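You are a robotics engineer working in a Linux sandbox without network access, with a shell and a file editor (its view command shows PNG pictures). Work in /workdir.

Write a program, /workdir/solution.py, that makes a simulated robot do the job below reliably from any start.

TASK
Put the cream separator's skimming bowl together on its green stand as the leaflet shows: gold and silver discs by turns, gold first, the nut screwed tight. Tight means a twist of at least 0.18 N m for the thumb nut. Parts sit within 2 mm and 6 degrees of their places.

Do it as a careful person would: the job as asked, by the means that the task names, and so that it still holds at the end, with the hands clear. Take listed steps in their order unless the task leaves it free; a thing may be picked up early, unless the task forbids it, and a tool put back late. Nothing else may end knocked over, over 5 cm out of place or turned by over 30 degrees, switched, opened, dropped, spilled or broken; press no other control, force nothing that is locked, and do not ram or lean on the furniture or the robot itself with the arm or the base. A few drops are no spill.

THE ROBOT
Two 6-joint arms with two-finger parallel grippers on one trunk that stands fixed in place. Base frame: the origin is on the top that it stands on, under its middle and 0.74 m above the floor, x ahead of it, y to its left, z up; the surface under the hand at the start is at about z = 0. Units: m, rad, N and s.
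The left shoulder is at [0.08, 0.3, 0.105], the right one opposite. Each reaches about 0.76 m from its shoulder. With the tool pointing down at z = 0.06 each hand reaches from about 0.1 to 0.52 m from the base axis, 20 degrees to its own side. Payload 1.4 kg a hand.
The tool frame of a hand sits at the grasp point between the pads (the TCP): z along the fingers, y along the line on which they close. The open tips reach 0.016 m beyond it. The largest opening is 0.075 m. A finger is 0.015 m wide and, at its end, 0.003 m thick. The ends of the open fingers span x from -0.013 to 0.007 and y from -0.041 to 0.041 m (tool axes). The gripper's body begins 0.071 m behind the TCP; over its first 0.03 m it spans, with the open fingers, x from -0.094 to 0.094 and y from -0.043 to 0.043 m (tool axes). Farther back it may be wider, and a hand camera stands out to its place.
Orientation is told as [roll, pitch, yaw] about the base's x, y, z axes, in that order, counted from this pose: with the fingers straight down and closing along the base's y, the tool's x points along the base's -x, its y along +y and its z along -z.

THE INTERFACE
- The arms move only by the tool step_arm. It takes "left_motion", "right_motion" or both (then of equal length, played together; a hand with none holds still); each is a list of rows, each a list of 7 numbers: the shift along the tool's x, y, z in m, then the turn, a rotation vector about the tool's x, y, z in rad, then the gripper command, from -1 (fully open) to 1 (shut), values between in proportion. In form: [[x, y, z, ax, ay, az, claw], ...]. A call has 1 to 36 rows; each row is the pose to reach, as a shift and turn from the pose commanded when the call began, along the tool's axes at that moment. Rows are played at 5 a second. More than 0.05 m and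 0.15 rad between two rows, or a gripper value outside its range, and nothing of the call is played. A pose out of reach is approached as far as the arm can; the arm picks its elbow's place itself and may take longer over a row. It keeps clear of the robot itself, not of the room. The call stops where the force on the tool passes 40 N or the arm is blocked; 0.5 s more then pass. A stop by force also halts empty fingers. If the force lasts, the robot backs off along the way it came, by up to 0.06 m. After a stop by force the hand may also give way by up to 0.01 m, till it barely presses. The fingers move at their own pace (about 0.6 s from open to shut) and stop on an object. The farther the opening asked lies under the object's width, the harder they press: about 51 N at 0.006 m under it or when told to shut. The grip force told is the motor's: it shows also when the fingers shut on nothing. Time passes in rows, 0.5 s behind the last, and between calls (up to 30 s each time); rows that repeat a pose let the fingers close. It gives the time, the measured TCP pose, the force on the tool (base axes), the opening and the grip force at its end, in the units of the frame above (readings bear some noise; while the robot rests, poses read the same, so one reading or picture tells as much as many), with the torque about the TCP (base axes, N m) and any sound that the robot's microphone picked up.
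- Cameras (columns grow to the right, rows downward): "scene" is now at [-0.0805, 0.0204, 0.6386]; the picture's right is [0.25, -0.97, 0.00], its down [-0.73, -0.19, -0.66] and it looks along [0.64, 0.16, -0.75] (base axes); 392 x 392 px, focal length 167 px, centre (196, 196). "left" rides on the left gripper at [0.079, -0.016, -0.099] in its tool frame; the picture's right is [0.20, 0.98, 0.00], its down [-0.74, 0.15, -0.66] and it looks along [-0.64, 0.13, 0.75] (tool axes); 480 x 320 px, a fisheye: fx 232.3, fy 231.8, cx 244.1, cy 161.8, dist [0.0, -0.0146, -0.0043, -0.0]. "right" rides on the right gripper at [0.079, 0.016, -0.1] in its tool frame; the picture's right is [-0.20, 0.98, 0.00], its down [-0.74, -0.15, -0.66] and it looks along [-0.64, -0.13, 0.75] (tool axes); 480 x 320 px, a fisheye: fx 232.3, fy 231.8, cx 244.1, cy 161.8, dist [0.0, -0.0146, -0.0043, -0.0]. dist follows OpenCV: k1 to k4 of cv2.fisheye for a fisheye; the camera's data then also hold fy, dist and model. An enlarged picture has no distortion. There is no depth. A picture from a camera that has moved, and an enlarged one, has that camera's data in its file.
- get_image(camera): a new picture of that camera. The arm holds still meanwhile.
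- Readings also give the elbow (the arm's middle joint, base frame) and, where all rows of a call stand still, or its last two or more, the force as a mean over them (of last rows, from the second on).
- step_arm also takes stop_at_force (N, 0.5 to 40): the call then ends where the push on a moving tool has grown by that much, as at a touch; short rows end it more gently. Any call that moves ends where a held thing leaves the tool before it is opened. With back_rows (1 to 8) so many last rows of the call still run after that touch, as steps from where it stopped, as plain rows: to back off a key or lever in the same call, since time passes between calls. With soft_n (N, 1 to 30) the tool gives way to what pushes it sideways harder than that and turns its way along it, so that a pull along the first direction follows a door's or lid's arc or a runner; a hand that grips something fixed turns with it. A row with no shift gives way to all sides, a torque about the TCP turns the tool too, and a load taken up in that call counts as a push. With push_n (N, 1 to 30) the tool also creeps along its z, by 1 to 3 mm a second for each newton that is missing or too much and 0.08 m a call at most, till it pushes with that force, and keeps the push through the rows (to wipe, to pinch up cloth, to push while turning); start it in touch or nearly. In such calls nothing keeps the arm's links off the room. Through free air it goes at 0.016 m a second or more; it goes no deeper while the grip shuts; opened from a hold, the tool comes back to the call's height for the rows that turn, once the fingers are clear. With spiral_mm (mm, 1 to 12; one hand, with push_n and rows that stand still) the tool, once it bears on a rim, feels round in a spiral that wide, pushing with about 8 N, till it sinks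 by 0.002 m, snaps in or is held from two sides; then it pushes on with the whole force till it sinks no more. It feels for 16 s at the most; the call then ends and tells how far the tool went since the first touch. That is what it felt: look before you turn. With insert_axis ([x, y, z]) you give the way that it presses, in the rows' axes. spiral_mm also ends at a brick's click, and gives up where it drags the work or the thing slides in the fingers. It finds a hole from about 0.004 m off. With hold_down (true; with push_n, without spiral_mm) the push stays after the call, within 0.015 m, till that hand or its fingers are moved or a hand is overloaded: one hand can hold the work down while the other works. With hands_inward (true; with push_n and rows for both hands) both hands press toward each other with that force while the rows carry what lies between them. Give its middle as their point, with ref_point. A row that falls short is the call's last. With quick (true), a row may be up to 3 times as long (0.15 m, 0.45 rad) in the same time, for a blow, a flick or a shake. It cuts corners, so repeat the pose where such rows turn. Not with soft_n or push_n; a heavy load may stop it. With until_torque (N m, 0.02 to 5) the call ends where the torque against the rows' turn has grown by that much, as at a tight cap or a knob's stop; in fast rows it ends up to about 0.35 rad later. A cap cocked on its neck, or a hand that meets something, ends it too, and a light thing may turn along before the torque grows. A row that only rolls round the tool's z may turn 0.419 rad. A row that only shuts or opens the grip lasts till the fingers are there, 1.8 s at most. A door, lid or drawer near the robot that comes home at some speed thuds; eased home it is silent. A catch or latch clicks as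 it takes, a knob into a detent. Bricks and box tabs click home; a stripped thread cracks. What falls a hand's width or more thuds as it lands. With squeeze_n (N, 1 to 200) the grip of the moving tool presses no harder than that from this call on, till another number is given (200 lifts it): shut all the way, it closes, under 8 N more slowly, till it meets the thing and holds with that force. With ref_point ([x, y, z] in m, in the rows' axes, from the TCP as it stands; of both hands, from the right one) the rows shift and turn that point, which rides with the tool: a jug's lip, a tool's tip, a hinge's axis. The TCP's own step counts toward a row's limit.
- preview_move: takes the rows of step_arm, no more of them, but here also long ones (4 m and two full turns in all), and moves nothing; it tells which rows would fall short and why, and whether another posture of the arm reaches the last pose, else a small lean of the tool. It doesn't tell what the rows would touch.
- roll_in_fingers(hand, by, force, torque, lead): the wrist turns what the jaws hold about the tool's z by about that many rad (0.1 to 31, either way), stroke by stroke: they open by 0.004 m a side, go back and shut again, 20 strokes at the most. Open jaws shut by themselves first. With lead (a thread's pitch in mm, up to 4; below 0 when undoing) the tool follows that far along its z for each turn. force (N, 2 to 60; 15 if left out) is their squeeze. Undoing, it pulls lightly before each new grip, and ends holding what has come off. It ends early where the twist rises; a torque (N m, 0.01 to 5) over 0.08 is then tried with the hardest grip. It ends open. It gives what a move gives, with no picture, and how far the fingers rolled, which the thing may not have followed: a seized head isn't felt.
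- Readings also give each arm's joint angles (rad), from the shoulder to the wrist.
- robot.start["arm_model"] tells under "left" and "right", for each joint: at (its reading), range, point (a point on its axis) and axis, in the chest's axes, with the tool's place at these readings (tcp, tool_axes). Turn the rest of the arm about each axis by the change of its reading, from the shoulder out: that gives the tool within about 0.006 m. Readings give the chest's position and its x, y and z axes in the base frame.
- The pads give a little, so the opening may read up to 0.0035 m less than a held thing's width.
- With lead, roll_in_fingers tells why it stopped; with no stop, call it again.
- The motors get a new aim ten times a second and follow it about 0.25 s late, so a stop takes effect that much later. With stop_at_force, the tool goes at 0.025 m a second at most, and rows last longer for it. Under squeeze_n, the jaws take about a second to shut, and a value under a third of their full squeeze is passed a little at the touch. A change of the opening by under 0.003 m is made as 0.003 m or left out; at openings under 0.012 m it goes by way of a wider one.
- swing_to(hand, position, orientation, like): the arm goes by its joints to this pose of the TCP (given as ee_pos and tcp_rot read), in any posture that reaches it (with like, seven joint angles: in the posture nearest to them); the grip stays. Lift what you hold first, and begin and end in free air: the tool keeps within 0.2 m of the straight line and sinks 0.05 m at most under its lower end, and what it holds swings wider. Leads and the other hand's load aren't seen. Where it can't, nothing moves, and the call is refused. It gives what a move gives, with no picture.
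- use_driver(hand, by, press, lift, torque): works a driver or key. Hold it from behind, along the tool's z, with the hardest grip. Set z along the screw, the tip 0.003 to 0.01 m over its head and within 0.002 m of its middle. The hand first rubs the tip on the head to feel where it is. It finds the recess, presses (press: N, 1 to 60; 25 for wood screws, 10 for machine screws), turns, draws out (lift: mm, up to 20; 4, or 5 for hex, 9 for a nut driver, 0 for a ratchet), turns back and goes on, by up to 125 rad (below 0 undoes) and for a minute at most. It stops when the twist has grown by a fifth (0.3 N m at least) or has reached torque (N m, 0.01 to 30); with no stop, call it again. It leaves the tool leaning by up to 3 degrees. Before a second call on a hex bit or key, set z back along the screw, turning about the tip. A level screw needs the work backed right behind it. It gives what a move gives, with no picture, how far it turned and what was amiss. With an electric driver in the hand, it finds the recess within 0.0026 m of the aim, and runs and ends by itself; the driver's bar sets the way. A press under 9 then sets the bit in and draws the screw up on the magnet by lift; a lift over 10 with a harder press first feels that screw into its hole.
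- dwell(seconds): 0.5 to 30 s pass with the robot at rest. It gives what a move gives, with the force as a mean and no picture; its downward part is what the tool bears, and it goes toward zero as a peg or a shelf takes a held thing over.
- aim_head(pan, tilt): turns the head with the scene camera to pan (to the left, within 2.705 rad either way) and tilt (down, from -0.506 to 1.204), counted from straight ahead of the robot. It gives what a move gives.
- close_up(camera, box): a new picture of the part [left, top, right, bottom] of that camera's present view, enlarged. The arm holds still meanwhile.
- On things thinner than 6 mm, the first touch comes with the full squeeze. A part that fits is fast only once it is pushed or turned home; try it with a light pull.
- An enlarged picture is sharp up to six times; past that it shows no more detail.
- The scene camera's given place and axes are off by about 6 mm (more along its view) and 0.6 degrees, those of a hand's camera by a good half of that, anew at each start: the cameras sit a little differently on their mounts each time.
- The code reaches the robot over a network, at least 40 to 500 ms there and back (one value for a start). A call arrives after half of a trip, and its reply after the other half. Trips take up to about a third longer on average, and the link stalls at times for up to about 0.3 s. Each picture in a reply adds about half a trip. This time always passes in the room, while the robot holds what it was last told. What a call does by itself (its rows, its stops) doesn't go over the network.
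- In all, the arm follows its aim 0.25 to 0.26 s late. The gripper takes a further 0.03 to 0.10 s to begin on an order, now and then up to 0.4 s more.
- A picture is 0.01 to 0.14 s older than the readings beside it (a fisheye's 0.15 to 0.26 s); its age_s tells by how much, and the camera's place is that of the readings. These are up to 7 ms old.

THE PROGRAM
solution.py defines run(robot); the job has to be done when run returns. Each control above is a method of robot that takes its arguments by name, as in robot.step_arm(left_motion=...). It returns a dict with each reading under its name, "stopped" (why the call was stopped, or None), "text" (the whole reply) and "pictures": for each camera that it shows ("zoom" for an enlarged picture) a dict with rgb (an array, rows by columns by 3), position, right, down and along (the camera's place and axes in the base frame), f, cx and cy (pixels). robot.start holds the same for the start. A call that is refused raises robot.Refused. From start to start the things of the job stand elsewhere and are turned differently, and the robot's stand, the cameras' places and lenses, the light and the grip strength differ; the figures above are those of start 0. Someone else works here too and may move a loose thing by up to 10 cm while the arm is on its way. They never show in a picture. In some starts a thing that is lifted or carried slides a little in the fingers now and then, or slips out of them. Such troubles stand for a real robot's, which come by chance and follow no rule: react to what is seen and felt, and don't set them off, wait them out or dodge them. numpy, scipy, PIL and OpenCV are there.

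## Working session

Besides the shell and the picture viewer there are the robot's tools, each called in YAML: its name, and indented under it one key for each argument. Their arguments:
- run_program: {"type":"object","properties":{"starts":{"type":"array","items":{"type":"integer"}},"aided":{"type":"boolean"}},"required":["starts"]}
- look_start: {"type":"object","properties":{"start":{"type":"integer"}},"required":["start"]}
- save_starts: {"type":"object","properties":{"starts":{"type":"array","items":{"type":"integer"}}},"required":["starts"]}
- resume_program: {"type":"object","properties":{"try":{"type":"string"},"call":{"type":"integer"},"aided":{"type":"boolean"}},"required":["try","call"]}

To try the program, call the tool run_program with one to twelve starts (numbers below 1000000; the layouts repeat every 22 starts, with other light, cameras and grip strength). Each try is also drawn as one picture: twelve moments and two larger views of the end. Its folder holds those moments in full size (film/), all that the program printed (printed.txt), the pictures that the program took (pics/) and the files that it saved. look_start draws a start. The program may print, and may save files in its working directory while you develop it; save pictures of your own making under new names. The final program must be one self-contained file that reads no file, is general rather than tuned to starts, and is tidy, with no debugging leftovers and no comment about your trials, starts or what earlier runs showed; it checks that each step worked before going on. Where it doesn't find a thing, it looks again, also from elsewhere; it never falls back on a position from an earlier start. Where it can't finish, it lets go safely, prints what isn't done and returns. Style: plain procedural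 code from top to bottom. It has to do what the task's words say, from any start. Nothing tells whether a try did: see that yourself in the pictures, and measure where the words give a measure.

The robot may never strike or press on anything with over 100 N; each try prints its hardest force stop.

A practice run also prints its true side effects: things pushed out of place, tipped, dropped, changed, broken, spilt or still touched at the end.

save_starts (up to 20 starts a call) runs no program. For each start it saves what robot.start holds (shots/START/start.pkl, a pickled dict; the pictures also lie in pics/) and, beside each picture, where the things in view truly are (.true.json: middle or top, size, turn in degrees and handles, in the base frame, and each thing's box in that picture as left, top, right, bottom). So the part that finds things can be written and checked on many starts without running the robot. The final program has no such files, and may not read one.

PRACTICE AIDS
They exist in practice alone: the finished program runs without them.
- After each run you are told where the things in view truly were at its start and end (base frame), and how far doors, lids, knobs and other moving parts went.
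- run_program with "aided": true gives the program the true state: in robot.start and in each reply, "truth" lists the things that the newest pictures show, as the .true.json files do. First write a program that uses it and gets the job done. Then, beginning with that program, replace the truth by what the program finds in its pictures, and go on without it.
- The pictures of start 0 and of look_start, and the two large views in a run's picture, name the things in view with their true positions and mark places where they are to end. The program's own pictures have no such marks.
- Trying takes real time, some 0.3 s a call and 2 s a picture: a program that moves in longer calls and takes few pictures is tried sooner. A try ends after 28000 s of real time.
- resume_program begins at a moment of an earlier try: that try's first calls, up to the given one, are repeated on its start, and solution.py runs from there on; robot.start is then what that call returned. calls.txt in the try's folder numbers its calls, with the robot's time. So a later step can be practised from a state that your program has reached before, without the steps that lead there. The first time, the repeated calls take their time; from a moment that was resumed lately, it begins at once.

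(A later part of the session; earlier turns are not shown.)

```bash
cd /workdir; cat src/a_head.py src/b_geom.py
```

```text
"""Puts the cream separator's skimming bowl together on its stand.

Every part is a body of revolution. Its profile is laid on the edges in the pictures: in the head's to learn what
lies where, in a hand's to bring the fingers to a part and the part onto the spindle.
"""
import itertools

import cv2
import numpy as np
from scipy.optimize import least_squares
from scipy.spatial import ConvexHull
from scipy.spatial.transform import Rotation

UP = np.array([0.0, 0.0, 1.0])

# The leaflet's steps: the kind of part, a disc's metal, and the height of the part's seat over the table.
DISC_SEATS = 0.044 + 0.00345 * np.arange(9)
STEPS = [("ring", None, 0.036), ("distributor", None, 0.041),
         *[("disc", metal, seat) for metal, seat in zip(("gold", "silver") * 4, DISC_SEATS)],
         ("divider", None, DISC_SEATS[8]), ("hood", None, 0.041), ("nut", None, 0.108)]

# Profiles from the foot upward: radius and height in mm, and how clearly that circle shows as an edge.
PROFILES = {
    "disc": [(0, 0, 0), (27, 0, 1), (27, 2, 1), (15, 14, .5), (13.5, 14, .5), (13.5, 15.6, .7), (11, 15.6, 1),
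             (11, 5, 0), (0, 5, 0)],
    "divider": [(0, 0, 0), (27, 0, 1), (27, 2, 1), (15, 14, .5), (13.5, 14, .5), (13.5, 30, 1), (11, 30, 1),
                (11, 5, 0), (0, 5, 0)],
    "distributor": [(0, 0, 0), (24.5, 0, .5), (24.5, 1.5, 1), (13.2, 13.2, .7), (13.2, 14.8, .7), (10.5, 14.8, .7),
                    (10.5, 53.9, 1), (8.4, 57.9, 1), (6.4, 57.9, 1), (6.4, 5, 0), (0, 5, 0)],
    "hood": [(0, 0, 0), (31.5, 0, 1), (31.5, 38, 1), (17.5, 52, 1), (17.5, 66, 1), (16.5, 67, 1), (6.5, 67, 1),
             (6.5, 40, 0), (0, 40, 0)],
    "nut": [(0, 0, 0), (13.2, 0, .3), (14.7, 1.5, .5), (14.7, 12.4, .5), (13.2, 14, 1), (6.15, 14, 1), (6.15, 1, 0),
            (0, 1, 0)],
    "ring": [(28.1, 0, 1), (31.2, 0, 1), (32, .8, 1), (32, 4.2, 1), (31.2, 5, .5), (28.1, 5, .5), (27.3, 4.2, 1),
             (27.3, .8, 1), (28.1, 0, 0)],
    "peg": [(0, 0, 0), (13, 0, 1), (13, 22, 1), (9.8, 22, .5), (9.8, 26, .3), (6.5, 30, 1), (0, 30, 0)],
    "stand": [(0, 31, 0), (36, 31, 1), (36, 44, 1), (33.2, 44, 1), (32.4, 36, .5), (26.4, 36, .5), (24.5, 41, 1),
              (5.95, 41, 1), (5.95, 107, .3), (5.95, 118.2, 0), (4.9, 121, 1), (0, 121, 0)],
}
SPINDLE_TOP = 0.121
THREAD_TOP = 0.118
THREAD_PITCH = 0.00175
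BOARD_TOP = 0.008

# The arms: which side each stands on, the wrist in the tool's frame, and the joints' ranges.
SIDE = {"left": 1, "right": -1}
WRIST = np.array([-0.044, 0, -0.1663])
LOWEST = np.array([-2.5, -1.536, 0.4, -1.536, -1.536, -2.059])
HIGHEST = np.array([2.5, 2.059, 3.054, 1.536, 1.536, 2.059])
FINGERS_DOWN = np.diag([-1.0, 1.0, -1.0])
WIDEST = 0.075
TRAVEL_HEIGHT = 0.16

# The wrist's joints follow later than the others and are led by this part of a row. A fine move ends by turning the
# joints through their play, always the same way: by a short drop, and by these angles, which leave the tips in place.
WRIST_LEAD = np.array([0, 0, 0, 0.45, 0.45, 0.45])
PLAY = np.array([0.012, 0, 0, 0, 0.035, 0.035])
USUAL_LAG = np.array([0.001, 0, 0, -0.009, 0.007, 0.007])

# A finger in the tool's frame (mm): the outline of its tip as x, thickness, z, and its sections as z, x from, x to,
# thickness. The corner is the point of the tip that is lowest when the tool leans outward.
FINGERTIP = np.array([(-19.46, 0, 0), (-5.95, 0, 15.28), (-4.79, 0, 16), (5, 0, 16), (6.07, 1.87, 15.67),
                      (5.9, 2.82, 14.99), (5.7, 7.37, -10)])
FINGER = np.array([(16, -5, 6, 2.8), (8, -13, 6, 4.2), (0, -19.5, 6, 5.6), (-10, -28, 6, 8), (-20, -37, 6, 12),
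                   (-30, -46, 6, 16), (-44, -58, 6, 22), (-58, -70, 6, 27)])
CORNER = np.array([0.0055, 0.0, 0.016])


class Trouble(Exception):
    """A step has not gone as it should; the text tells how."""


def require(condition, otherwise):
    if not condition:
        raise Trouble(otherwise)


# ---------------------------------------------------------------- geometry

def unit(v):
    return v / np.linalg.norm(v, axis=-1, keepdims=True)


def turn(rotvec):
    return Rotation.from_rotvec(rotvec).as_matrix()


def turn_about(index, angle):
    """A turn about the x, y or z axis."""
    axes = np.eye(3)
    i, j = (index + 1) % 3, (index + 2) % 3
    axes[i, i] = axes[j, j] = np.cos(angle)
    axes[j, i], axes[i, j] = np.sin(angle), -np.sin(angle)
    return axes


def frame_about(axis, toward):
    """Axes whose z is axis and whose x points as nearly as possible along toward."""
    y = unit(np.cross(axis, toward))
    return np.column_stack([np.cross(y, axis), y, axis])


def make_pose(place, axes):
    pose = np.eye(4)
    pose[:3, :3], pose[:3, 3] = axes, place
    return pose


def shifted(pose, shift):
    return make_pose(pose[:3, 3] + shift, pose[:3, :3])


def step_between(start, end):
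    """The shift and the turn from one pose to another, along the first one's axes."""
    step = np.linalg.inv(start) @ end
    return np.r_[step[:3, 3], Rotation.from_matrix(step[:3, :3]).as_rotvec()]


def carried(pose, points):
    return points @ pose[:3, :3].T + pose[:3, 3]


def make_body(kind, foot, axis=UP):
    return {"kind": kind, "shape": PROFILES[kind], "foot": np.array(foot, float), "axis": axis}


def moved(pose, body):
    return dict(body, foot=carried(pose, body["foot"]), axis=pose[:3, :3] @ body["axis"])


def tilt_of(body):
    return np.arccos(min(1.0, body["axis"][2]))


def surface_points(body, count=12):
    """Points on the circles of the body's profile."""
    angles = np.arange(count) * 2 * np.pi / count
    points = [(r * np.cos(a), r * np.sin(a), z) for r, z, weight in body["shape"] if weight > 0 for a in angles]
    return np.array(points) * 1e-3 @ frame_about(body["axis"], [1, 0.01, 0]).T + body["foot"]


# ---------------------------------------------------------------- the arms

def joints_for(hand, pose):
    """The six joint angles that put the tool at this pose; not numbers where it is too far away."""
    wrist = carried(pose, WRIST) - [0.06, 0.3 * SIDE[hand], 0.105]
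    base = np.arctan2(wrist[1], wrist[0])
    axes = turn_about(2, -base) @ pose[:3, :3]
    pitch = np.arctan2(axes[0, 2], axes[2, 2]) % (2 * np.pi)
    far, high = np.hypot(wrist[0], wrist[1]) - 0.074 * np.sin(pitch) - 0.02, wrist[2] - 0.074 * np.cos(pitch)
    cos = (far ** 2 + high ** 2 - 0.264 ** 2 - 0.2522 ** 2) / (2 * 0.264 * 0.2522)
    bend = np.arccos(cos) if abs(cos) <= 1 else np.nan
    shoulder = np.arctan2(far, high) - np.arctan2(0.2522 * np.sin(bend), 0.264 + 0.2522 * cos)
    return np.array([base, shoulder, bend + 0.24, pitch - shoulder - bend - 0.24, -np.arcsin(axes[1, 2]),
                     np.arctan2(axes[1, 0], axes[1, 1])])


def pose_at(hand, joints):
    base, shoulder, elbow, wrist, side, roll = joints
    angles = np.array([shoulder, shoulder + elbow - 0.24, shoulder + elbow + wrist])
    far, high = 0.02 + np.sin(angles) @ [0.264, 0.2522, 0.074], np.cos(angles) @ [0.264, 0.2522, 0.074]
    axes = turn_about(2, base) @ turn_about(1, angles[2]) @ turn_about(0, side) @ turn_about(2, roll)
    return make_pose([0.06 + far * np.cos(base), 0.3 * SIDE[hand] + far * np.sin(base), 0.105 + high] - axes @ WRIST, axes)


def tool_axes(yaw, lean):
    """The fingers leaning away from the camera's side, and closing along a level line."""
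    return turn_about(2, yaw) @ turn_about(1, -lean) @ FINGERS_DOWN


def outward_yaw(arm, place):
    return np.arctan2(place[1] - 0.3 * SIDE[arm["hand"]], place[0] - 0.06)


def motor_joints(arm, pose):
    return joints_for(arm["hand"], pose) - arm["offsets"]


def tool_pose(arm):
    """Where the tool is: the motors' reading, corrected by what the hand's camera has shown of their error."""
    return pose_at(arm["hand"], arm["joints"] + arm["offsets"])


def joint_room(arm, pose):
    """How far the joints stay from their ends, and the camera from the arms' bases; below zero out of reach."""
    joints, camera = motor_joints(arm, pose), carried(pose, arm["mount"][:3, 3])
    apart = np.linalg.norm([camera[0] - 0.06, abs(camera[1]) - 0.3, max(0.0, camera[2] - 0.13)])
    return min(np.nan_to_num(np.minimum(joints - LOWEST, HIGHEST - joints), nan=-1.0).min(), 5 * (apart - 0.11))


def read_pose(reply, hand):
    return make_pose(reply[hand + "_ee_pos"], Rotation.from_euler("xyz", reply[hand + "_tcp_rot"]).as_matrix() @ FINGERS_DOWN)


def camera_pose(picture):
    return make_pose(picture["position"], np.column_stack([picture["right"], picture["down"], picture["along"]]))


def make_arm(robot, hand):
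    pose, picture = read_pose(robot.start, hand), robot.start["pictures"][hand]
    mount = np.linalg.inv(pose) @ camera_pose(picture)
    return {"hand": hand, "joints": joints_for(hand, pose), "aim": pose, "offsets": np.zeros(6), "sightings": [],
            "given_mount": mount, "mount": mount, "lens": (picture["f"], np.array([picture["cx"], picture["cy"]])),
            "lag": USUAL_LAG, "settled": False, "stand": None, "held": None,
            "opening": WIDEST, "width": robot.start[hand + "_gripper_width"], "force": 0.0}


def small_steps(hand, path, stride):
    """The path through these joint angles, cut into steps that the tool can take in one row."""
    steps = [path[0]]
    for start, end in zip(path, path[1:]):
        for count in range(1, 100):
            leg = np.linspace(start, end, count + 1)
            sizes = np.array([step_between(pose_at(hand, a), pose_at(hand, b)) for a, b in zip(leg, leg[1:])])
            if np.linalg.norm(sizes[:, :3], axis=1).max() < stride and np.linalg.norm(sizes[:, 3:], axis=1).max() < 3 * stride:
                break
        steps += list(leg[1:])
    return np.array(steps)


def play_rows(robot, arm, path, **options):
    """Aims the motors at these joint angles, one after the other; tells whether a stop on torque ended that."""
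    hand, arm["settled"] = arm["hand"], False
    for first in range(0, len(path), 36):
        poses = [pose_at(hand, joints) for joints in path[first:first + 36]]
        rows = [[*step_between(arm["aim"], pose), 1 - 2 * arm["opening"] / WIDEST] for pose in poses]
        reply = robot.step_arm(**{hand + "_motion": rows}, **options)
        arm["aim"], arm["joints"] = poses[-1], joints_for(hand, read_pose(reply, hand))
        arm["width"], arm["force"] = reply[hand + "_gripper_width"], reply[hand + "_gripper_force"]
        arm["torque"] = reply[hand + "_wrist_torque"][2]
        if reply["stopped"] or "out of reach" in reply["text"]:
            arm["aim"] = read_pose(reply, hand)
            require("torque grew" in str(reply["stopped"]), reply["stopped"] or "a pose was out of reach")
            return True
    return False


def move_joints(robot, arm, goals, stride=0.04, **options):
    require(np.isfinite(goals).all(), "a pose was out of reach")
    path = small_steps(arm["hand"], [joints_for(arm["hand"], arm["aim"])] + [goal + arm["lag"] for goal in goals], stride)
    path = np.vstack([path, path[-1], path[-1]])
    path[1:-1] += WRIST_LEAD * (path[2:] - path[:-2]) / 2
    return play_rows(robot, arm, small_steps(arm["hand"], path[:-1], 0.147 if "quick" in options else 0.049)[1:], **options)


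def move(robot, arm, poses, stride=0.04, **options):
    return move_joints(robot, arm, [motor_joints(arm, pose) for pose in poses], stride, **options)


def settle_at(robot, arm, goal, through=()):
    """Comes to rest at the goal, with every joint at the same end of its play as always."""
    above = motor_joints(arm, shifted(goal, 0.007 * UP)) - PLAY
    move_joints(robot, arm, [motor_joints(arm, pose) for pose in through] + [above, above] + [motor_joints(arm, goal)] * 2)
    arm["settled"] = True


def set_fingers(robot, arm, opening, **options):
    arm["opening"] = opening
    play_rows(robot, arm, [joints_for(arm["hand"], arm["aim"])], **options)


def upright_line(start, end, step):
    """Poses that go straight up or down to the end from the start's height."""
    count = int(abs(end[2, 3] - start[2, 3]) / step) + 1
    return [shifted(end, UP * (start[2, 3] - end[2, 3]) * (1 - (k + 1) / count)) for k in range(count)]


def raised(arm, pose, height=TRAVEL_HEIGHT):
    """The pose lifted to this height, leaning outward as far as it takes to reach it."""
    across = unit(np.cross(pose[:3, 3] - [0.06, 0.3 * SIDE[arm["hand"]], 0], UP))
    poses = [make_pose([*pose[:2, 3], max(height, pose[2, 3])], turn(across * lean) @ pose[:3, :3]) for lean in np.arange(0, 1, 0.03)]
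    return max(poses, key=lambda high: min(joint_room(arm, high), 0.04))


def travel(robot, arm, goal, height=TRAVEL_HEIGHT):
    """Goes to the goal over the top of everything on the table."""
    here, arm["lag"] = tool_pose(arm), USUAL_LAG
    poses = [raised(arm, here, height)] if here[2, 3] < height - 0.01 else []
    poses += [raised(arm, goal, height)] if goal[2, 3] < height - 0.01 else []
    settle_at(robot, arm, goal, poses)


def rise(robot, arm, by):
    here = tool_pose(arm)
    move(robot, arm, [raised(arm, here, pose[2, 3]) for pose in upright_line(here, shifted(here, UP * by), 0.014)])


def park(robot, arm):
    """Takes the arm aside, out of the head's view and of the other arm's way."""
    rest = make_pose([0.24, 0.5 * SIDE[arm["hand"]], 0.2], tool_axes(0.85 * SIDE[arm["hand"]], 0.2))
    if np.linalg.norm(tool_pose(arm)[:3, 3] - rest[:3, 3]) > 0.04:
        travel(robot, arm, rest)
```

```bash
cd /workdir; cat src/c_vis.py src/d_look.py
```

```text
# ---------------------------------------------------------------- laying a profile on a picture

BORDER = 80


def hidden_by(body, points, eye):
    """Which points the body hides from the eye."""
    axes = frame_about(body["axis"], eye - body["foot"])
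    p = (points - body["foot"]) @ axes * 1e3
    d = unit((eye - points) @ axes)
    shape = np.array(body["shape"])
    (r0, z0), (r1, z1) = shape[:-1, :2].T, shape[1:, :2].T
    nr, nz = z1 - z0, r0 - r1
    k = nr * r0 + nz * z0 - nz * p[:, 2:]
    m = nz * d[:, 2:]
    a = nr ** 2 * (d[:, :1] ** 2 + d[:, 1:2] ** 2) - m * m
    b = nr ** 2 * (p[:, :1] * d[:, :1] + p[:, 1:2] * d[:, 1:2]) + k * m
    c = nr ** 2 * (p[:, :1] ** 2 + p[:, 1:2] ** 2) - k * k
    square = np.where(nr == 0, 0.0, b * b - a * c)
    hidden = np.zeros(len(points), bool)
    for sign in (-1, 1):
        t = (-b + sign * np.sqrt(np.abs(square))) / (a + 1e-12)
        r = np.hypot(p[:, :1] + t * d[:, :1], p[:, 1:2] + t * d[:, 1:2])
        along = ((r - r0) * (r1 - r0) + (p[:, 2:] + t * d[:, 2:] - z0) * nr) / (nr ** 2 + nz ** 2)
        hidden |= ((square >= 0) & (t > 0.4) & (along >= 0) & (along <= 1) & ((k - m * t) * nr >= 0)).any(axis=1)
    return hidden


def outline(body, eye, spacing=2.0):
    """The body's visible edges: points, their directions, weights and places in the profile."""
    axes = frame_about(body["axis"], eye - body["foot"])
    far, _, high = (eye - body["foot"]) @ axes * 1e3
    shape = np.array(body["shape"], float)
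    rows = []
    for i, (r, z, weight) in enumerate(shape):
        if weight > 0:
            n = max(12, int(2 * np.pi * r / spacing))
            a = (np.arange(n) + 0.5) * 2 * np.pi / n
            rows.append(np.column_stack([r * np.cos(a), r * np.sin(a), 0 * a + z, -np.sin(a), np.cos(a), 0 * a, 0 * a + weight, 0 * a + i]))
    for i, ((r0, z0, _), (r1, z1, _)) in enumerate(zip(shape, shape[1:])):
        if not z1 > z0:
            continue
        n = int(np.hypot(r1 - r0, z1 - z0) / spacing)
        cos = (r0 - (r0 - r1) * (high - z0) / (z1 - z0)) / max(far, 1e-6)
        if abs(cos) < 1 and n > 0:
            s = (np.arange(n) + 0.5) / n
            r = r0 + s * (r1 - r0) + 0.01
            for sin in (np.sqrt(1 - cos * cos), -np.sqrt(1 - cos * cos)):
                way = unit(np.array([(r1 - r0) * cos, (r1 - r0) * sin, z1 - z0]))
                rows.append(np.column_stack([r * cos, r * sin, z0 + s * (z1 - z0), np.tile(way, (n, 1)), 0 * s + 1, i + s]))
    rows = np.vstack(rows)
    points = rows[:, :3] @ axes.T * 1e-3 + body["foot"]
    seen = ~hidden_by(body, points, eye)
    return points[seen], rows[seen, 3:6] @ axes.T, rows[seen, 6], rows[seen, 7]


def make_view(pic, camera):
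    """A close-up with its camera's place, made ready for edge searches."""
    tone = np.sqrt(pic["rgb"].astype(np.float32) / 255 + 0.01)
    return {"rgb": pic["rgb"], "tone": cv2.GaussianBlur(tone, (0, 0), 0.7), "f": pic["f"],
            "centre": np.array([pic["cx"], pic["cy"]]) - 0.5, "eye": camera[:3, 3], "axes": camera[:3, :3],
            "free": np.ones(tone.shape[:2], bool)}


def project(view, points):
    v = (points - view["eye"]) @ view["axes"]
    return v[..., :2] / np.maximum(v[..., 2:], 1e-3) * view["f"] + view["centre"]


def edges_in_view(view, body, others=(), spacing=2.0):
    points, ways, weights, places = outline(body, view["eye"], spacing)
    pixels = project(view, points)
    keep = ((pixels > 3) & (pixels < np.array(view["free"].shape[::-1]) - 4)).all(axis=1)
    keep[keep] = view["free"][pixels[keep, 1].astype(int), pixels[keep, 0].astype(int)]
    for other in others:
        keep &= ~hidden_by(other, points, view["eye"])
    points, pixels = points[keep], pixels[keep]
    tangents = unit(project(view, points + 1e-4 * ways[keep]) - pixels)
    return points, pixels, tangents[:, ::-1] * [1, -1], weights[keep], places[keep]


def edge_peaks(view, pixels, normals, reach):
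    """Offsets and strengths of the picture's edges along each normal."""
    steps = np.arange(-reach - 2, reach + 3, dtype=np.float32)
    line = pixels[:, None] + steps[:, None] * normals[:, None]
    side = normals[:, None, ::-1] * [1, -1]
    tone = sum(cv2.remap(view["tone"], (line + s * side).astype(np.float32), None, cv2.INTER_LINEAR, borderMode=cv2.BORDER_REPLICATE)
               for s in (-2, 0, 2)) / 3
    slope = np.linalg.norm(tone[:, 2:] - tone[:, :-2], axis=2)
    before, here, after = slope[:, :-2], slope[:, 1:-1], slope[:, 2:]
    peak = (here > before) & (here >= after)
    offsets = steps[2:-2] + np.where(peak, 0.5 * (before - after) / np.minimum(before - 2 * here + after, -1e-9), 0)
    return offsets, peak * here ** 2 / (here ** 2 + 0.04 ** 2)


def pixel_slopes(view, points, normals):
    """How far each edge moves along its normal (pixels) for each metre that its point moves."""
    v = (points - view["eye"]) @ view["axes"]
    g = np.column_stack([normals, -(normals * v[:, :2]).sum(axis=1) / v[:, 2]]) * view["f"] / v[:, 2:]
    return g @ view["axes"].T


def fit_body(view, body, others=(), blur=6.0, shift=0.02, tilt=0.15, spacing=2.0):
    """The pose near the given one that lays the body's edges on the picture's, with a score from 0 to 1."""
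    first, body = body, dict(body, score=0.0)
    prior = np.diag([shift ** -2] * 3 + [tilt ** -2] * 3)
    for sigma in (blur, blur / 2.5, 1.2):
        points, pixels, normals, weights, _ = edges_in_view(view, body, others, spacing)
        if len(points) < 20:
            return body
        offsets, strengths = edge_peaks(view, pixels, normals, int(2.5 * sigma) + 2)
        g = pixel_slopes(view, points, normals)
        slopes = np.hstack([g, np.cross(points - body["foot"], g)])
        gone = np.r_[body["foot"] - first["foot"], np.cross(first["axis"], body["axis"])]
        step = np.zeros(6)
        for s in sigma * np.array([1, 1, 0.85, 0.7, 0.6, 0.6]):
            match = strengths * np.exp(-0.5 * ((offsets - (slopes @ step)[:, None]) / s) ** 2)
            share = match * (weights / (match.sum(axis=1) + 0.15))[:, None] / (8 * s * s)
            info = slopes.T @ (slopes * share.sum(axis=1)[:, None]) + prior
            step = np.linalg.solve(info, slopes.T @ (share * offsets).sum(axis=1) - prior @ gone)
        body["foot"] = body["foot"] + step[:3]
        body["axis"] = turn(step[3:]) @ body["axis"]
    match = strengths * np.exp(-0.5 * ((offsets - (slopes @ step)[:, None]) / 1.0) ** 2)
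    body["score"] = float(weights @ match.max(axis=1) / weights.sum())
    body["seen"] = float(weights.sum() * spacing)
    body["info"] = info
    return body


def direction_maps(view, shrink):
    """For eight directions, how much each pixel of the shrunk picture looks like an edge across it; with a border."""
    if shrink not in view:
        small = cv2.resize(view["tone"], None, fx=1 / shrink, fy=1 / shrink, interpolation=cv2.INTER_AREA)
        gx, gy = cv2.Sobel(small, cv2.CV_32F, 1, 0) / 4, cv2.Sobel(small, cv2.CV_32F, 0, 1) / 4
        xx, xy, yy = (gx * gx).sum(axis=2), (gx * gy).sum(axis=2), (gy * gy).sum(axis=2)
        maps = []
        for a in np.arange(8) * np.pi / 8:
            across = np.cos(a) ** 2 * xx + np.sin(2 * a) * xy + np.sin(a) ** 2 * yy
            maps.append(cv2.GaussianBlur((across / (xx + yy + 1e-9)) ** 3 * across / (across + 0.06 ** 2), (0, 0), 0.7))
        view[shrink] = np.pad(np.array(maps, np.float32), ((0, 0), (BORDER, BORDER + 1), (BORDER, BORDER + 1)))
    return view[shrink]


def likely_shifts(view, body, others, reach, count):
    """The best few guesses of the body's pose, shifted across the view by up to reach."""
    depth = (body["foot"] - view["eye"]) @ view["axes"][:, 2]
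    scale = view["f"] / depth
    shrink = max(1, int(round(scale * 0.0011)))
    n = min(BORDER, int(reach * scale / shrink) + 1)
    maps = direction_maps(view, shrink)[:, BORDER - n:, BORDER - n:]
    _, pixels, normals, weights, _ = edges_in_view(view, body, others, 3.0)
    bins = np.round(np.arctan2(normals[:, 1], normals[:, 0]) * 8 / np.pi).astype(int) % 8
    total = np.zeros((2 * n + 1, 2 * n + 1), np.float32)
    for (u, v), k, weight in zip(((pixels + 0.5) / shrink).astype(int), bins, weights):
        total += weight * maps[k, v:v + 2 * n + 1, u:u + 2 * n + 1]
    rows, cols = np.nonzero(total == cv2.dilate(total, np.ones((5, 5), np.uint8)))
    best = np.argsort(-total[rows, cols])[:count]
    return [dict(body, foot=body["foot"] + view["axes"][:, :2] @ [cols[i] - n, rows[i] - n] * shrink / scale,
                 rough=total[rows[i], cols[i]] / max(weights.sum(), 1)) for i in best]


# ---------------------------------------------------------------- looking with a hand's camera

def finger_points(width):
    """For each finger and each of its sections, the section's corners in the tool's frame."""
    return np.array([[[(x, side * (width * 500 + out), z) for x in (x0, x1) for out in (0, thick)]
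                      for z, x0, x1, thick in FINGER] for side in (-1, 1)]) * 1e-3


def close_up(robot, arm, points, margin):
    """An enlarged picture from the hand's camera that takes in these points."""
    camera, (f, centre) = tool_pose(arm) @ arm["mount"], arm["lens"]
    rays = unit((points - camera[:3, 3]) @ camera[:3, :3])
    pixels = unit(rays[:, :2]) * np.arccos(rays[:, 2:]) * f + centre
    low = np.clip(pixels.min(axis=0) - margin, 0, [440, 280])
    high = np.clip(pixels.max(axis=0) + margin, low + 40, [480, 320])
    picture = robot.close_up(camera=arm["hand"], box=[int(n) for n in (*low, *high)])["pictures"]["zoom"]
    arm["joints"] = joints_for(arm["hand"], camera_pose(picture) @ np.linalg.inv(arm["given_mount"]))
    if arm["settled"]:
        lag = np.clip(joints_for(arm["hand"], arm["aim"]) - arm["joints"], -0.025, 0.025)
        arm["lag"], arm["settled"] = 0.4 * arm["lag"] + 0.6 * lag, False
    return picture


def look(robot, arm, bodies, margin=12):
    """A view of these bodies, with the fingers masked out."""
    picture = close_up(robot, arm, np.vstack([surface_points(body) for body in bodies]), margin)
    tool = tool_pose(arm)
    view = make_view(picture, tool @ arm["mount"])
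    free = np.ones(view["free"].shape, np.uint8)
    for sections in project(view, carried(tool, finger_points(arm["width"]))):
        for pair in zip(sections, sections[1:]):
            hull = cv2.convexHull(np.clip(np.vstack(pair), -5000, 5000).astype(np.int32))
            cv2.fillConvexPoly(free, hull, 0)
    view["free"] = cv2.erode(free, np.ones((7, 7), np.uint8)) > 0
    return view


def find_fingertips(robot, arm):
    """How far from their given place the hand's camera sees the open fingertips; None if it does not see them."""
    points, ways = [], []
    for side in (-1, 1):
        tip = FINGERTIP * [1e-3, side * 1e-3, 1e-3] + [0, side * WIDEST / 2, 0]
        for a, b in zip(tip, tip[1:]):
            count = max(2, int(np.linalg.norm(b - a) / 0.0008))
            points += [a + (b - a) * (k + 0.5) / count for k in range(count)]
            ways += [unit(b - a)] * count
    points, ways = np.array(points), np.array(ways)
    view = make_view(close_up(robot, arm, carried(tool_pose(arm), points), 18), arm["given_mount"])
    fits = []
    for shift in [np.array([x, y, 0]) for x in np.arange(-2, 3) * 0.004 for y in np.arange(-2, 3) * 0.004]:
        for sigma in (8, 5, 2.5, 1.2, 1.2):
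            pixels = project(view, points + shift)
            normals = unit(project(view, points + shift + 1e-4 * ways) - pixels)[:, ::-1] * [1, -1]
            offsets, strengths = edge_peaks(view, pixels, normals, int(2.5 * sigma) + 2)
            slopes = pixel_slopes(view, points + shift, normals)
            match = strengths * np.exp(-0.5 * (offsets / sigma) ** 2)
            share = match / (match.sum(axis=1, keepdims=True) + 0.15) / (8 * sigma ** 2)
            info = slopes.T @ (slopes * share.sum(axis=1, keepdims=True)) + np.eye(3) / 0.005 ** 2
            shift = shift + np.linalg.solve(info, slopes.T @ (share * offsets).sum(axis=1) - shift / 0.005 ** 2)
        fits.append((match.max(axis=1).mean(), shift))
    score, shift = max(fits, key=lambda fit: fit[0])
    trace("tips", arm, view, score=score * 100, shift=shift * 1e3)  #dev
    return shift if score > 0.65 else None


def calibrate_camera(robot, arm):
    """Corrects the camera's place on the hand, once it has seen the fingertips alike against two backgrounds."""
    shifts = [find_fingertips(robot, arm)]
    for x, y in ((0.25, 0.25), (0.3, 0.12), (0.36, 0.22), (0.24, 0.14)):
        place = np.array([x, y * SIDE[arm["hand"]], 0.17])
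        travel(robot, arm, raised(arm, make_pose(place, tool_axes(outward_yaw(arm, place) / 2, 0.1))))
        shifts = [shift for shift in shifts + [find_fingertips(robot, arm)] if shift is not None]
        alike = [shift for shift in shifts if np.linalg.norm(shift - shifts[-1]) < 0.0015]
        if len(alike) > 1:
            shifts = alike
            break
    if shifts:
        arm["mount"] = shifted(arm["given_mount"], -np.median(shifts, axis=0))


def refine_body(view, body, others=(), shift=0.02, tilt=0.15):
    """Fits again from a little higher and lower, as two edges close together are easily mistaken for each other."""
    fits = [fit_body(view, dict(body, foot=body["foot"] + body["axis"] * rise), others, 2.5, shift, tilt)
            for rise in (-0.001, 0, 0.001)]
    return max(fits, key=lambda fit: fit["score"])


def find_body(view, body, others=(), reach=0.01, tilts=(0.0,), tilt=0.15):
    """The best fit of the body within reach of where it is thought to be."""
    fits = []
    for depth in np.linspace(-1, 1, 3 if reach > 0.012 else 1) * 0.012 * (reach > 0.012):
        for lean in [turn([t * np.cos(a), t * np.sin(a), 0]) for t in tilts for a in np.arange(4 if t else 1) * np.pi / 2]:
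            guess = dict(body, foot=body["foot"] + unit(body["foot"] - view["eye"]) * depth, axis=lean @ body["axis"])
            fits += [fit_body(view, start, others, 8.0, tilt=tilt) for start in likely_shifts(view, guess, others, reach, 2)]
    return refine_body(view, max(fits, key=lambda fit: fit["score"], default=body), others, tilt=tilt)


def learn_offsets(arm, body, known):
    """Corrects the joints' readings by a sighting of a thing that stands still, and gives the thing's new pose.

    known holds the thing's place as the head saw it, and its height if it stands upright on something."""
    hand, seen = arm["hand"], moved(np.linalg.inv(tool_pose(arm)), body)
    arm["sightings"].append((arm["joints"], seen, known))

    def misfit(offsets):
        errors, places = [offsets / 0.03], {}
        for joints, sighting, thing in arm["sightings"][-30:]:
            world = moved(pose_at(hand, joints + offsets), sighting)
            places.setdefault(thing[:2], []).append(world["foot"][:2])
            if thing[2] is not None:
                errors += [world["axis"][:2] / 0.012, [(world["foot"][2] - thing[2]) / 0.001]]
        for place, found in places.items():
            errors += [(found - np.mean(found, axis=0)).ravel() / 0.001, (np.mean(found, axis=0) - place) / 0.008]
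        return np.concatenate(errors)

    arm["offsets"] = least_squares(misfit, arm["offsets"], loss="soft_l1", f_scale=2.0, x_scale=0.03, max_nfev=6).x
    return moved(tool_pose(arm), seen)
```

```bash
cd /workdir; cat src/e_survey.py src/f_plan.py
```

```text
# ---------------------------------------------------------------- surveying the table

TABLE_MIDDLE = np.array([0.33, 0.0, 0.0])
SURVEY_FOCUS = 750.0

# The map of the table: its corner, the size of a cell, and the place of every cell.
MAP_CORNER, MAP_CELL = np.array([0.05, -0.6]), 0.002
MAP_PLACES = np.stack(np.mgrid[0:300, 0:600], axis=-1) * MAP_CELL + MAP_CORNER

# The boards with their pegs and with the rails that the ring lies on, and the stand's plate.
BOARDS = [{"size": (0.27, 0.25, BOARD_TOP), "pegs": [(x, 0.086) for x in (-0.09, 0, 0.09)], "rails": [(-0.09, -0.016), (-0.09, 0.008)]},
          {"size": (0.27, 0.18, BOARD_TOP), "pegs": [(x, y) for x in (-0.09, 0, 0.09) for y in (-0.045, 0.045)], "rails": []}]
RAIL_SIZE = (0.085, 0.006, 0.017)
PLATE_SIZE = (0.15, 0.11, 0.01)
ON_PEG = 0.018
WALL_HEIGHT = 0.08

# How well a profile has to fit to be taken for a part; the small and the plain ones fit other things too.
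LEAST_SCORE = {"ring": 0.63, "distributor": 0.55, "disc": 0.56, "divider": 0.68, "hood": 0.6, "nut": 0.7}


def head_view(robot, target):
    """Six close-ups from the head about the target, joined into one view."""
    first = robot.start["pictures"]["scene"]
    way = target - first["position"]
    robot.aim_head(pan=float(np.arctan2(way[1], way[0])), tilt=float(min(1.2, np.arctan2(-way[2], np.hypot(way[0], way[1])))))
    half, u, v = int(0.26 * first["f"]), int(first["cx"]), int(first["cy"])
    centre = np.round(np.array([3 * half, 2 * half]) * SURVEY_FOCUS / first["f"]) - 4
    rgb = np.zeros((int(2 * centre[1]), int(2 * centre[0]), 3), np.uint8)
    for left, top in itertools.product((u - 3 * half, u - half, u + half), (v - 2 * half, v)):
        box = [left - 1, top - 1, left + 2 * half + 1, top + 2 * half + 1]
        tile = robot.close_up(camera="scene", box=box)["pictures"]["zoom"]
        scale = SURVEY_FOCUS / tile["f"]
        shift = centre - 0.5 - scale * (np.array([tile["cx"], tile["cy"]]) - 0.5)
        cv2.warpAffine(tile["rgb"], np.c_[np.eye(2) * scale, shift], rgb.shape[1::-1], rgb, cv2.INTER_LINEAR, cv2.BORDER_TRANSPARENT)
    return make_view({"rgb": rgb, "f": SURVEY_FOCUS, "cx": centre[0], "cy": centre[1]}, camera_pose(tile))


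def table_map(view, image, height):
    """The image as it would look from straight above, were everything in it at this height."""
    pixels = project(view, np.dstack([MAP_PLACES, np.full(MAP_PLACES.shape[:2], height)]))
    return cv2.remap(image, pixels.astype(np.float32), None, cv2.INTER_LINEAR)


def colour_masks(view):
    """Which pixels are grey or white, which are dark grey, and which are green, judged against the table's wood."""
    rgb = cv2.GaussianBlur(view["rgb"], (0, 0), 1.5).astype(np.float32) + 4
    middle = table_map(view, rgb, 0.0)[30:250, 100:500].reshape(-1, 3)
    middle = middle[middle[:, 0] > 0]
    wood = np.median(middle[middle[:, 2] / middle[:, 0] < np.percentile(middle[:, 2] / middle[:, 0], 40)], axis=0)
    red, green, blue = (rgb / wood).transpose(2, 0, 1)
    is_green = (green > 1.25 * red) & (green ** 2 > 1.25 * red * blue)
    is_grey = (blue > 1.35 * red) & ~is_green
    return [mask.astype(np.float32) for mask in (is_grey, is_grey & (green < 0.8), is_green)]


def find_block(mask, size, yaws):
    """The rectangle of this size whose edge best follows the mask's edge on the map."""
    cells, fits = np.round(np.array(size[1::-1]) / MAP_CELL / 2).astype(int) * 2, []
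    for yaw in yaws:
        turning = cv2.getRotationMatrix2D((299.5, 149.5), np.degrees(-yaw), 1) + [[0, 0, 0], [0, 0, 150]]
        turned = cv2.warpAffine(mask, turning, (600, 600))
        inner, whole, outer = (cv2.boxFilter(turned, -1, tuple(int(n) for n in cells + more), normalize=False) for more in (-12, 0, 12))
        _, score, _, at = cv2.minMaxLoc((2 * whole - inner - outer) / (12 * cells.sum()))
        middle = (cv2.invertAffineTransform(turning) @ [at[0] - 0.5, at[1] - 0.5, 1])[::-1] * MAP_CELL + MAP_CORNER
        fits.append({"middle": middle, "yaw": yaw, "size": np.array(size), "score": score})
    return max(fits, key=lambda fit: fit["score"])


def beyond(block, places):
    """How far these places lie outside the block's outline; below zero inside it."""
    local = (places - block["middle"]) @ turn_about(2, block["yaw"])[:2, :2]
    return (np.abs(local) - block["size"][:2] / 2).max(axis=-1)


def find_furnishings(view):
    """The boards with their pegs and rails, the stand, and how far each cell of the map is from the big things
    round about; None unless the boards and the stand are seen."""
    grey, dark, green = (table_map(view, mask, BOARD_TOP) for mask in colour_masks(view))
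    scene = {"blocks": [], "pegs": []}
    for board in BOARDS:
        block = find_block(dark, board["size"], np.radians(np.arange(-30, 31)))
        dark[beyond(block, MAP_PLACES) < 0.004] = 0
        pose = make_pose([*block["middle"], BOARD_TOP], turn_about(2, block["yaw"]))
        scene["pegs"] += [make_body("peg", carried(pose, np.array([*peg, 0]))) for peg in board["pegs"]]
        scene["blocks"] += [block] + [dict(block, middle=carried(pose, np.array([*rail, 0]))[:2], size=np.array(RAIL_SIZE))
                                      for rail in board["rails"]]
    plate = find_block(green, PLATE_SIZE, np.radians(np.arange(0, 180, 3)))
    stand = find_body(view, make_body("stand", [*plate["middle"], 0]), (), 0.01, tilt=0.01)
    scene["blocks"].append(plate)
    scene["stand"] = dict(on_level(view, stand, 0.0), axis=UP)
    foreign = (grey + green > 0.5) & (np.min([beyond(block, MAP_PLACES) for block in scene["blocks"]], axis=0) > 0.006)
    big = cv2.morphologyEx(foreign.astype(np.uint8), cv2.MORPH_OPEN, np.ones((33, 33), np.uint8))
    scene["room"] = np.minimum(cv2.distanceTransform(1 - big, cv2.DIST_L2, 5) * MAP_CELL, 1)
    return scene if min(block["score"] for block in scene["blocks"]) > 0.35 else None


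def room_at(scene, places):
    cells = np.clip(np.round((places[..., :2] - MAP_CORNER) / MAP_CELL).astype(int), 0, np.array(MAP_PLACES.shape[:2]) - 1)
    return scene["room"][cells[..., 0], cells[..., 1]]


def on_level(view, body, height):
    """The body moved along the line of sight to this height."""
    ray = body["foot"] - view["eye"]
    return dict(body, foot=view["eye"] + ray * (height - view["eye"][2]) / ray[2])


def radius_of(body):
    return max(r for r, _, _ in PROFILES[body["kind"]]) * 1e-3


def apart(one, other):
    return np.linalg.norm(one["foot"][:2] - other["foot"][:2])


def resting(scene, part):
    """The part at the height at which it rests on a peg, on the rails, on a board, on an edge or on the table."""
    place, radius = part["foot"][:2], radius_of(part)
    if part["kind"] in ("disc", "divider") and any(apart(peg, part) < 0.015 for peg in scene["pegs"]):
        return dict(part, foot=np.array([*place, ON_PEG]), axis=UP)
    angles = np.arange(72) * np.pi / 36
    rim = place + (radius - 0.002) * np.c_[np.cos(angles), np.sin(angles)]
    ground = np.max([(beyond(block, rim) < 0) * block["size"][2] for block in scene["blocks"]], axis=0)
    if tilt_of(part) > 0.08 and ground.max() > ground.min():
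        return dict(part, foot=np.array([*place, ground.min() + radius * np.sin(tilt_of(part))]))
    return dict(part, foot=np.array([*place, ground.max()]), axis=UP)


def candidates(view, scene, kind, count):
    """The places on the table that look most like a part of this kind, each with its best fit."""
    guesses, kept = [], []
    for x, y in itertools.product(np.arange(0.14, 0.6, 0.08), np.arange(-0.44, 0.45, 0.08)):
        body = make_body(kind, [x, y, 0.01])
        if len(edges_in_view(view, body, (), 3.0)[0]) > 20:
            guesses += [on_level(view, guess, 0.01) for guess in likely_shifts(view, body, (), 0.042, 3)]
    for guess in sorted(guesses, key=lambda guess: -guess["rough"]):
        if len(kept) < count and room_at(scene, guess["foot"]) > 0 and all(apart(guess, other) > 0.02 for other in kept):
            kept.append(guess)
    return [find_body(view, guess, (), 0.008, (0, 0.2)) for guess in kept]


def metal_of(view, disc):
    """Whether a disc's cone is gold or silver; None for the other parts."""
    if disc["kind"] != "disc":
        return None
    points = surface_points(dict(disc, shape=[(24.3, 5.3, 1), (21.3, 8.3, 1), (18.3, 11.3, 1)]), 36)
    pixels = project(view, points[~hidden_by(disc, points, view["eye"])])[None].astype(np.float32)
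    red, _, blue = cv2.remap(view["rgb"], pixels, None, cv2.INTER_LINEAR, borderMode=cv2.BORDER_REPLICATE)[0].T + 1.0
    return "gold" if np.median(blue / red) < 0.55 else "silver"


def add_parts(view, scene):
    """Adds to the scene the parts that are still missing from it, the clearest first, no two in one place."""
    wanted = [kind for kind, _, _ in STEPS[len(scene["placed"]):]]
    for part in scene["parts"]:
        wanted.remove(part["kind"])
    fits = [fit for kind in sorted(set(wanted)) for fit in candidates(view, scene, kind, wanted.count(kind) * 3 // 2 + 5)]
    for fit in sorted(fits, key=lambda fit: -fit["score"]):
        part = resting(scene, on_level(view, fit, 0.012))
        part = resting(scene, on_level(view, fit, part["foot"][2]))
        others = scene["parts"] + [scene["stand"]] + (scene["pegs"] if part["foot"][2] != ON_PEG else [])
        alone = all(apart(part, other) > 0.65 * (radius_of(part) + radius_of(other)) for other in others)
        if fit["score"] > LEAST_SCORE[fit["kind"]] and fit["kind"] in wanted and alone:
            wanted.remove(fit["kind"])
            scene["parts"].append(dict(part, metal=metal_of(view, fit)))
    trace("parts", None, view, scene["parts"] + [scene["stand"]])  #dev


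def survey(robot, arms, scene):
    """Learns from the head's camera what lies where."""
    for arm in arms:
        park(robot, arm)
    for aside in (0.0, 0.05, -0.05):
        view = head_view(robot, TABLE_MIDDLE + [aside, aside, 0])
        furnishings = find_furnishings(view)
        if furnishings:
            break
    require(furnishings, "the boards and the stand are not to be seen")
    scene.update(furnishings, parts=[])
    add_parts(view, scene)
    for arm in arms:
        if arm["stand"] is None or apart(arm["stand"], scene["stand"]) > 0.025:
            arm["stand"] = dict(scene["stand"], sighted=False)


def search_from_above(robot, arms, scene, kind, metal):
    """Looks over the table with the hands' cameras until such a part is found."""
    for arm in arms:
        for x, y in ((0.22, 0.12), (0.34, 0.1), (0.4, 0.3), (0.26, 0.33)):
            if not parts_like(scene, kind, metal):
                place = np.array([x, y * SIDE[arm["hand"]], 0.2])
                travel(robot, arm, raised(arm, make_pose(place, tool_axes(outward_yaw(arm, place) / 2, 0.0))))
                add_parts(look(robot, arm, [make_body("hood", tool_pose(arm)[:3, 3] * [1, 1, 0] + [0.06, 0, 0])], 80), scene)
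        park(robot, arm)


def parts_like(scene, kind, metal):
    return [part for part in scene["parts"] if (part["kind"], part["metal"]) == (kind, metal)]


# ---------------------------------------------------------------- planning grips

# How each kind of part is gripped: its width there, the opening to come down with, the top of the gripped band, the
# heights that the fingertips may take (the best first), how far its middle lies aside of the fingers, the tool's leans
# in degrees, and the squeeze. The ring is pinched by its wall, leaning far so that the inner finger passes the spindle.
LEANS = (10, 15, 20, 25, 30, 35, 40, 45, 50)
GRIPS = {
    "ring": {"width": 0.0047, "opening": 0.02, "band": 0.005, "tips": (0.0005,), "aside": (-0.02965, 0.02965),
             "leans": (40, 45), "squeeze": 15},
    "distributor": {"width": 0.021, "opening": 0.042, "band": 0.05, "tips": (0.018, 0.03), "aside": (0,),
                    "leans": LEANS, "squeeze": 25},
    "disc": {"width": 0.054, "opening": 0.065, "band": 0.0015, "tips": (-0.005, -0.003, -0.0015, 0.0), "aside": (0,),
             "leans": LEANS, "squeeze": 20},
    "divider": {"width": 0.027, "opening": 0.045, "band": 0.028, "tips": (0.016,), "aside": (0,),
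                "leans": LEANS, "squeeze": 20},
    "hood": {"width": 0.063, "opening": 0.075, "band": 0.036, "tips": (0.014, 0.022), "aside": (0,),
             "leans": LEANS, "squeeze": 30},
    "nut": {"width": 0.0294, "opening": 0.045, "band": 0.012, "tips": (0.003,), "aside": (0,),
            "leans": LEANS, "squeeze": 20},
}
OVER_SPINDLE = SPINDLE_TOP + 0.009


def hand_points(opening, width):
    """Points on the fingers, open and closed, on the gripper's body and on its camera, in the tool's frame."""
    fingers = finger_points(opening)
    points = [fingers.reshape(-1, 3), (fingers[:, :, :2] + fingers[:, :, 2:]).reshape(-1, 3) / 2,
              finger_points(width)[:, :2].reshape(-1, 3)]
    points.append([(x, y, z) for x in (-0.09, -0.04, 0.012) for y in (-0.045, 0, 0.045) for z in (-0.071, -0.13)])
    points.append([(x, y, z) for x in (0.06, 0.08, 0.098) for y in (-0.033, -0.011, 0.011, 0.033) for z in (-0.085, -0.12)])
    return np.vstack(points)


def solid(points):
    """The planes that bound these points."""
    return np.unique(ConvexHull(points).equations.round(5), axis=0)


def block_points(block):
    """The corners of a block that stands on the table."""
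    corners = np.array([(x, y, z) for x in (-0.5, 0.5) for y in (-0.5, 0.5) for z in (-1, 1)]) * block["size"]
    return corners @ turn_about(2, block["yaw"]).T + [*block["middle"], 0]


def ground_solid(block):
    """A surface that the fingertips may touch but not enter: touching it counts as being well clear."""
    planes = solid(block_points(block))
    top = planes[:, 2] > 0.5
    planes[top] = 3 * planes[top] + [0, 0, 0, 0.004]
    return planes[planes[:, 2] > -0.5]


def clearance(scene, body, poses, part):
    """How far the hand stays in each pose from everything round the body, bar the part that it takes or holds."""
    rules = GRIPS[part["kind"]]
    hand = hand_points(rules["opening"], rules["width"])
    points = np.array([carried(pose, hand) for pose in poses])
    near = [thing for thing in scene["parts"] + scene["pegs"] if thing is not part and apart(thing, body) < 0.19]
    near += [scene["stand"]] * bool(apart(scene["stand"], body) > 0.03)
    solids = [np.array([[0, 0, 3, 0.004]])] + [ground_solid(block) for block in scene["blocks"]]
    solids += [solid(surface_points(thing)) for thing in near]
    gaps = [(points @ planes[:, :3].T + planes[:, 3]).max(axis=-1) for planes in solids]
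    gaps.append(np.maximum(room_at(scene, points) - 0.005, points[..., 2] - WALL_HEIGHT))
    return np.min(gaps, axis=0).min(axis=-1)


def grip_pose(part, grip):
    """The tool's pose for a grip: its yaw about the part's axis, its lean, the fingertips' height and side."""
    yaw, lean, tips, aside = grip
    depth = GRIPS[part["kind"]]["band"] - tips
    ahead = min(0.004, depth * (1 / np.tan(lean) - np.tan(lean)) / 2)
    frame = frame_about(part["axis"], [np.cos(yaw), np.sin(yaw), 0])
    axes = frame @ tool_axes(0, lean)
    return make_pose(part["foot"] + frame @ [-ahead, -aside, tips] - axes @ CORNER, axes)


def placing_pose(held, stand, yaw, height):
    """The tool's pose that has the held part in line with the spindle, with its foot at this height."""
    forward = -np.cross([0, 1, 0], held["axis"])
    axes = frame_about(stand["axis"], [np.cos(yaw), np.sin(yaw), 0]) @ frame_about(held["axis"], -forward).T
    return make_pose(stand["foot"] + stand["axis"] * height - axes @ held["foot"], axes)


def plan_placing(arm, scene, held, lowest):
    """The best yaw to put a held part on with, and how good it is; below zero where there is none."""
    stand = scene["stand"]
    outward = outward_yaw(arm, stand["foot"])
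    yaws = outward + np.radians(np.arange(-45, 46, 15))
    room = np.array([min(joint_room(arm, placing_pose(held, stand, yaw, height)) for height in (OVER_SPINDLE + 0.007, lowest))
                     for yaw in yaws])
    clear = clearance(scene, stand, [placing_pose(held, stand, yaw, lowest) for yaw in yaws], held["source"])
    merit = np.minimum(np.minimum((room - 0.03) / 0.1, (clear - 0.003) / 0.008), 1)
    merit += np.clip(room, 0, 0.5) - 0.05 * np.abs(yaws - outward)
    return yaws[merit.argmax()], merit.max()


def turning_range(arm, stand, held):
    """The lowest and the highest yaw that the hand can turn the held nut to."""
    outward = outward_yaw(arm, stand["foot"])
    yaws = [yaw for yaw in outward + np.radians(np.arange(-80, 81, 5))
            if all(joint_room(arm, placing_pose(held, stand, yaw, height)) > 0.1 for height in (0.106, 0.12))]
    return min(yaws, default=outward), max(yaws, default=outward)


def plan_grip(arm, scene, part, lowest):
    """The best grip of this hand that also serves to put the part on, and how good it is."""
    rules, outward = GRIPS[part["kind"]], outward_yaw(arm, part["foot"])
    failed = [yaw for hand, thing, yaw in scene["failures"] if hand == arm["hand"] and apart(thing, part) < 0.015]
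    heights = rules["tips"] if apart(part, scene["stand"]) > 0.03 else rules["tips"][-1:]
    grips, merits, poses = [], [], []
    for lean, aside in itertools.product(np.radians(rules["leans"]), rules["aside"]):
        held = moved(np.linalg.inv(grip_pose(part, (outward, lean, heights[0], aside))), dict(part, source=part))
        merit = plan_placing(arm, scene, held, lowest)[1]
        if merit < 0:
            continue
        merit += -lean if aside == 0 else lean
        if part["kind"] == "nut":
            merit += np.ptp(turning_range(arm, scene["stand"], held))
        for yaw in outward + np.radians(np.arange(-100, 101, 10)):
            pose = grip_pose(part, (yaw, lean, heights[0], aside))
            room = min(joint_room(arm, pose), joint_room(arm, shifted(pose, 0.05 * UP)))
            again = sum(0.2 + 0.4 * (abs(yaw - old) < 0.4) for old in failed)
            for rank, tips in enumerate(heights if room > 0.04 else ()):
                grips.append((yaw, lean, tips, aside))
                poses.append(grip_pose(part, grips[-1]))
                merits.append(merit + min(room / 0.15, 1) - 0.15 * abs(yaw - outward) - 0.2 * rank - again)
    if not grips:
        return None, -np.inf
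    merits = merits + np.minimum(clearance(scene, part, poses, part) - 0.004, 0) / 0.002
    return grips[merits.argmax()], merits.max()
```

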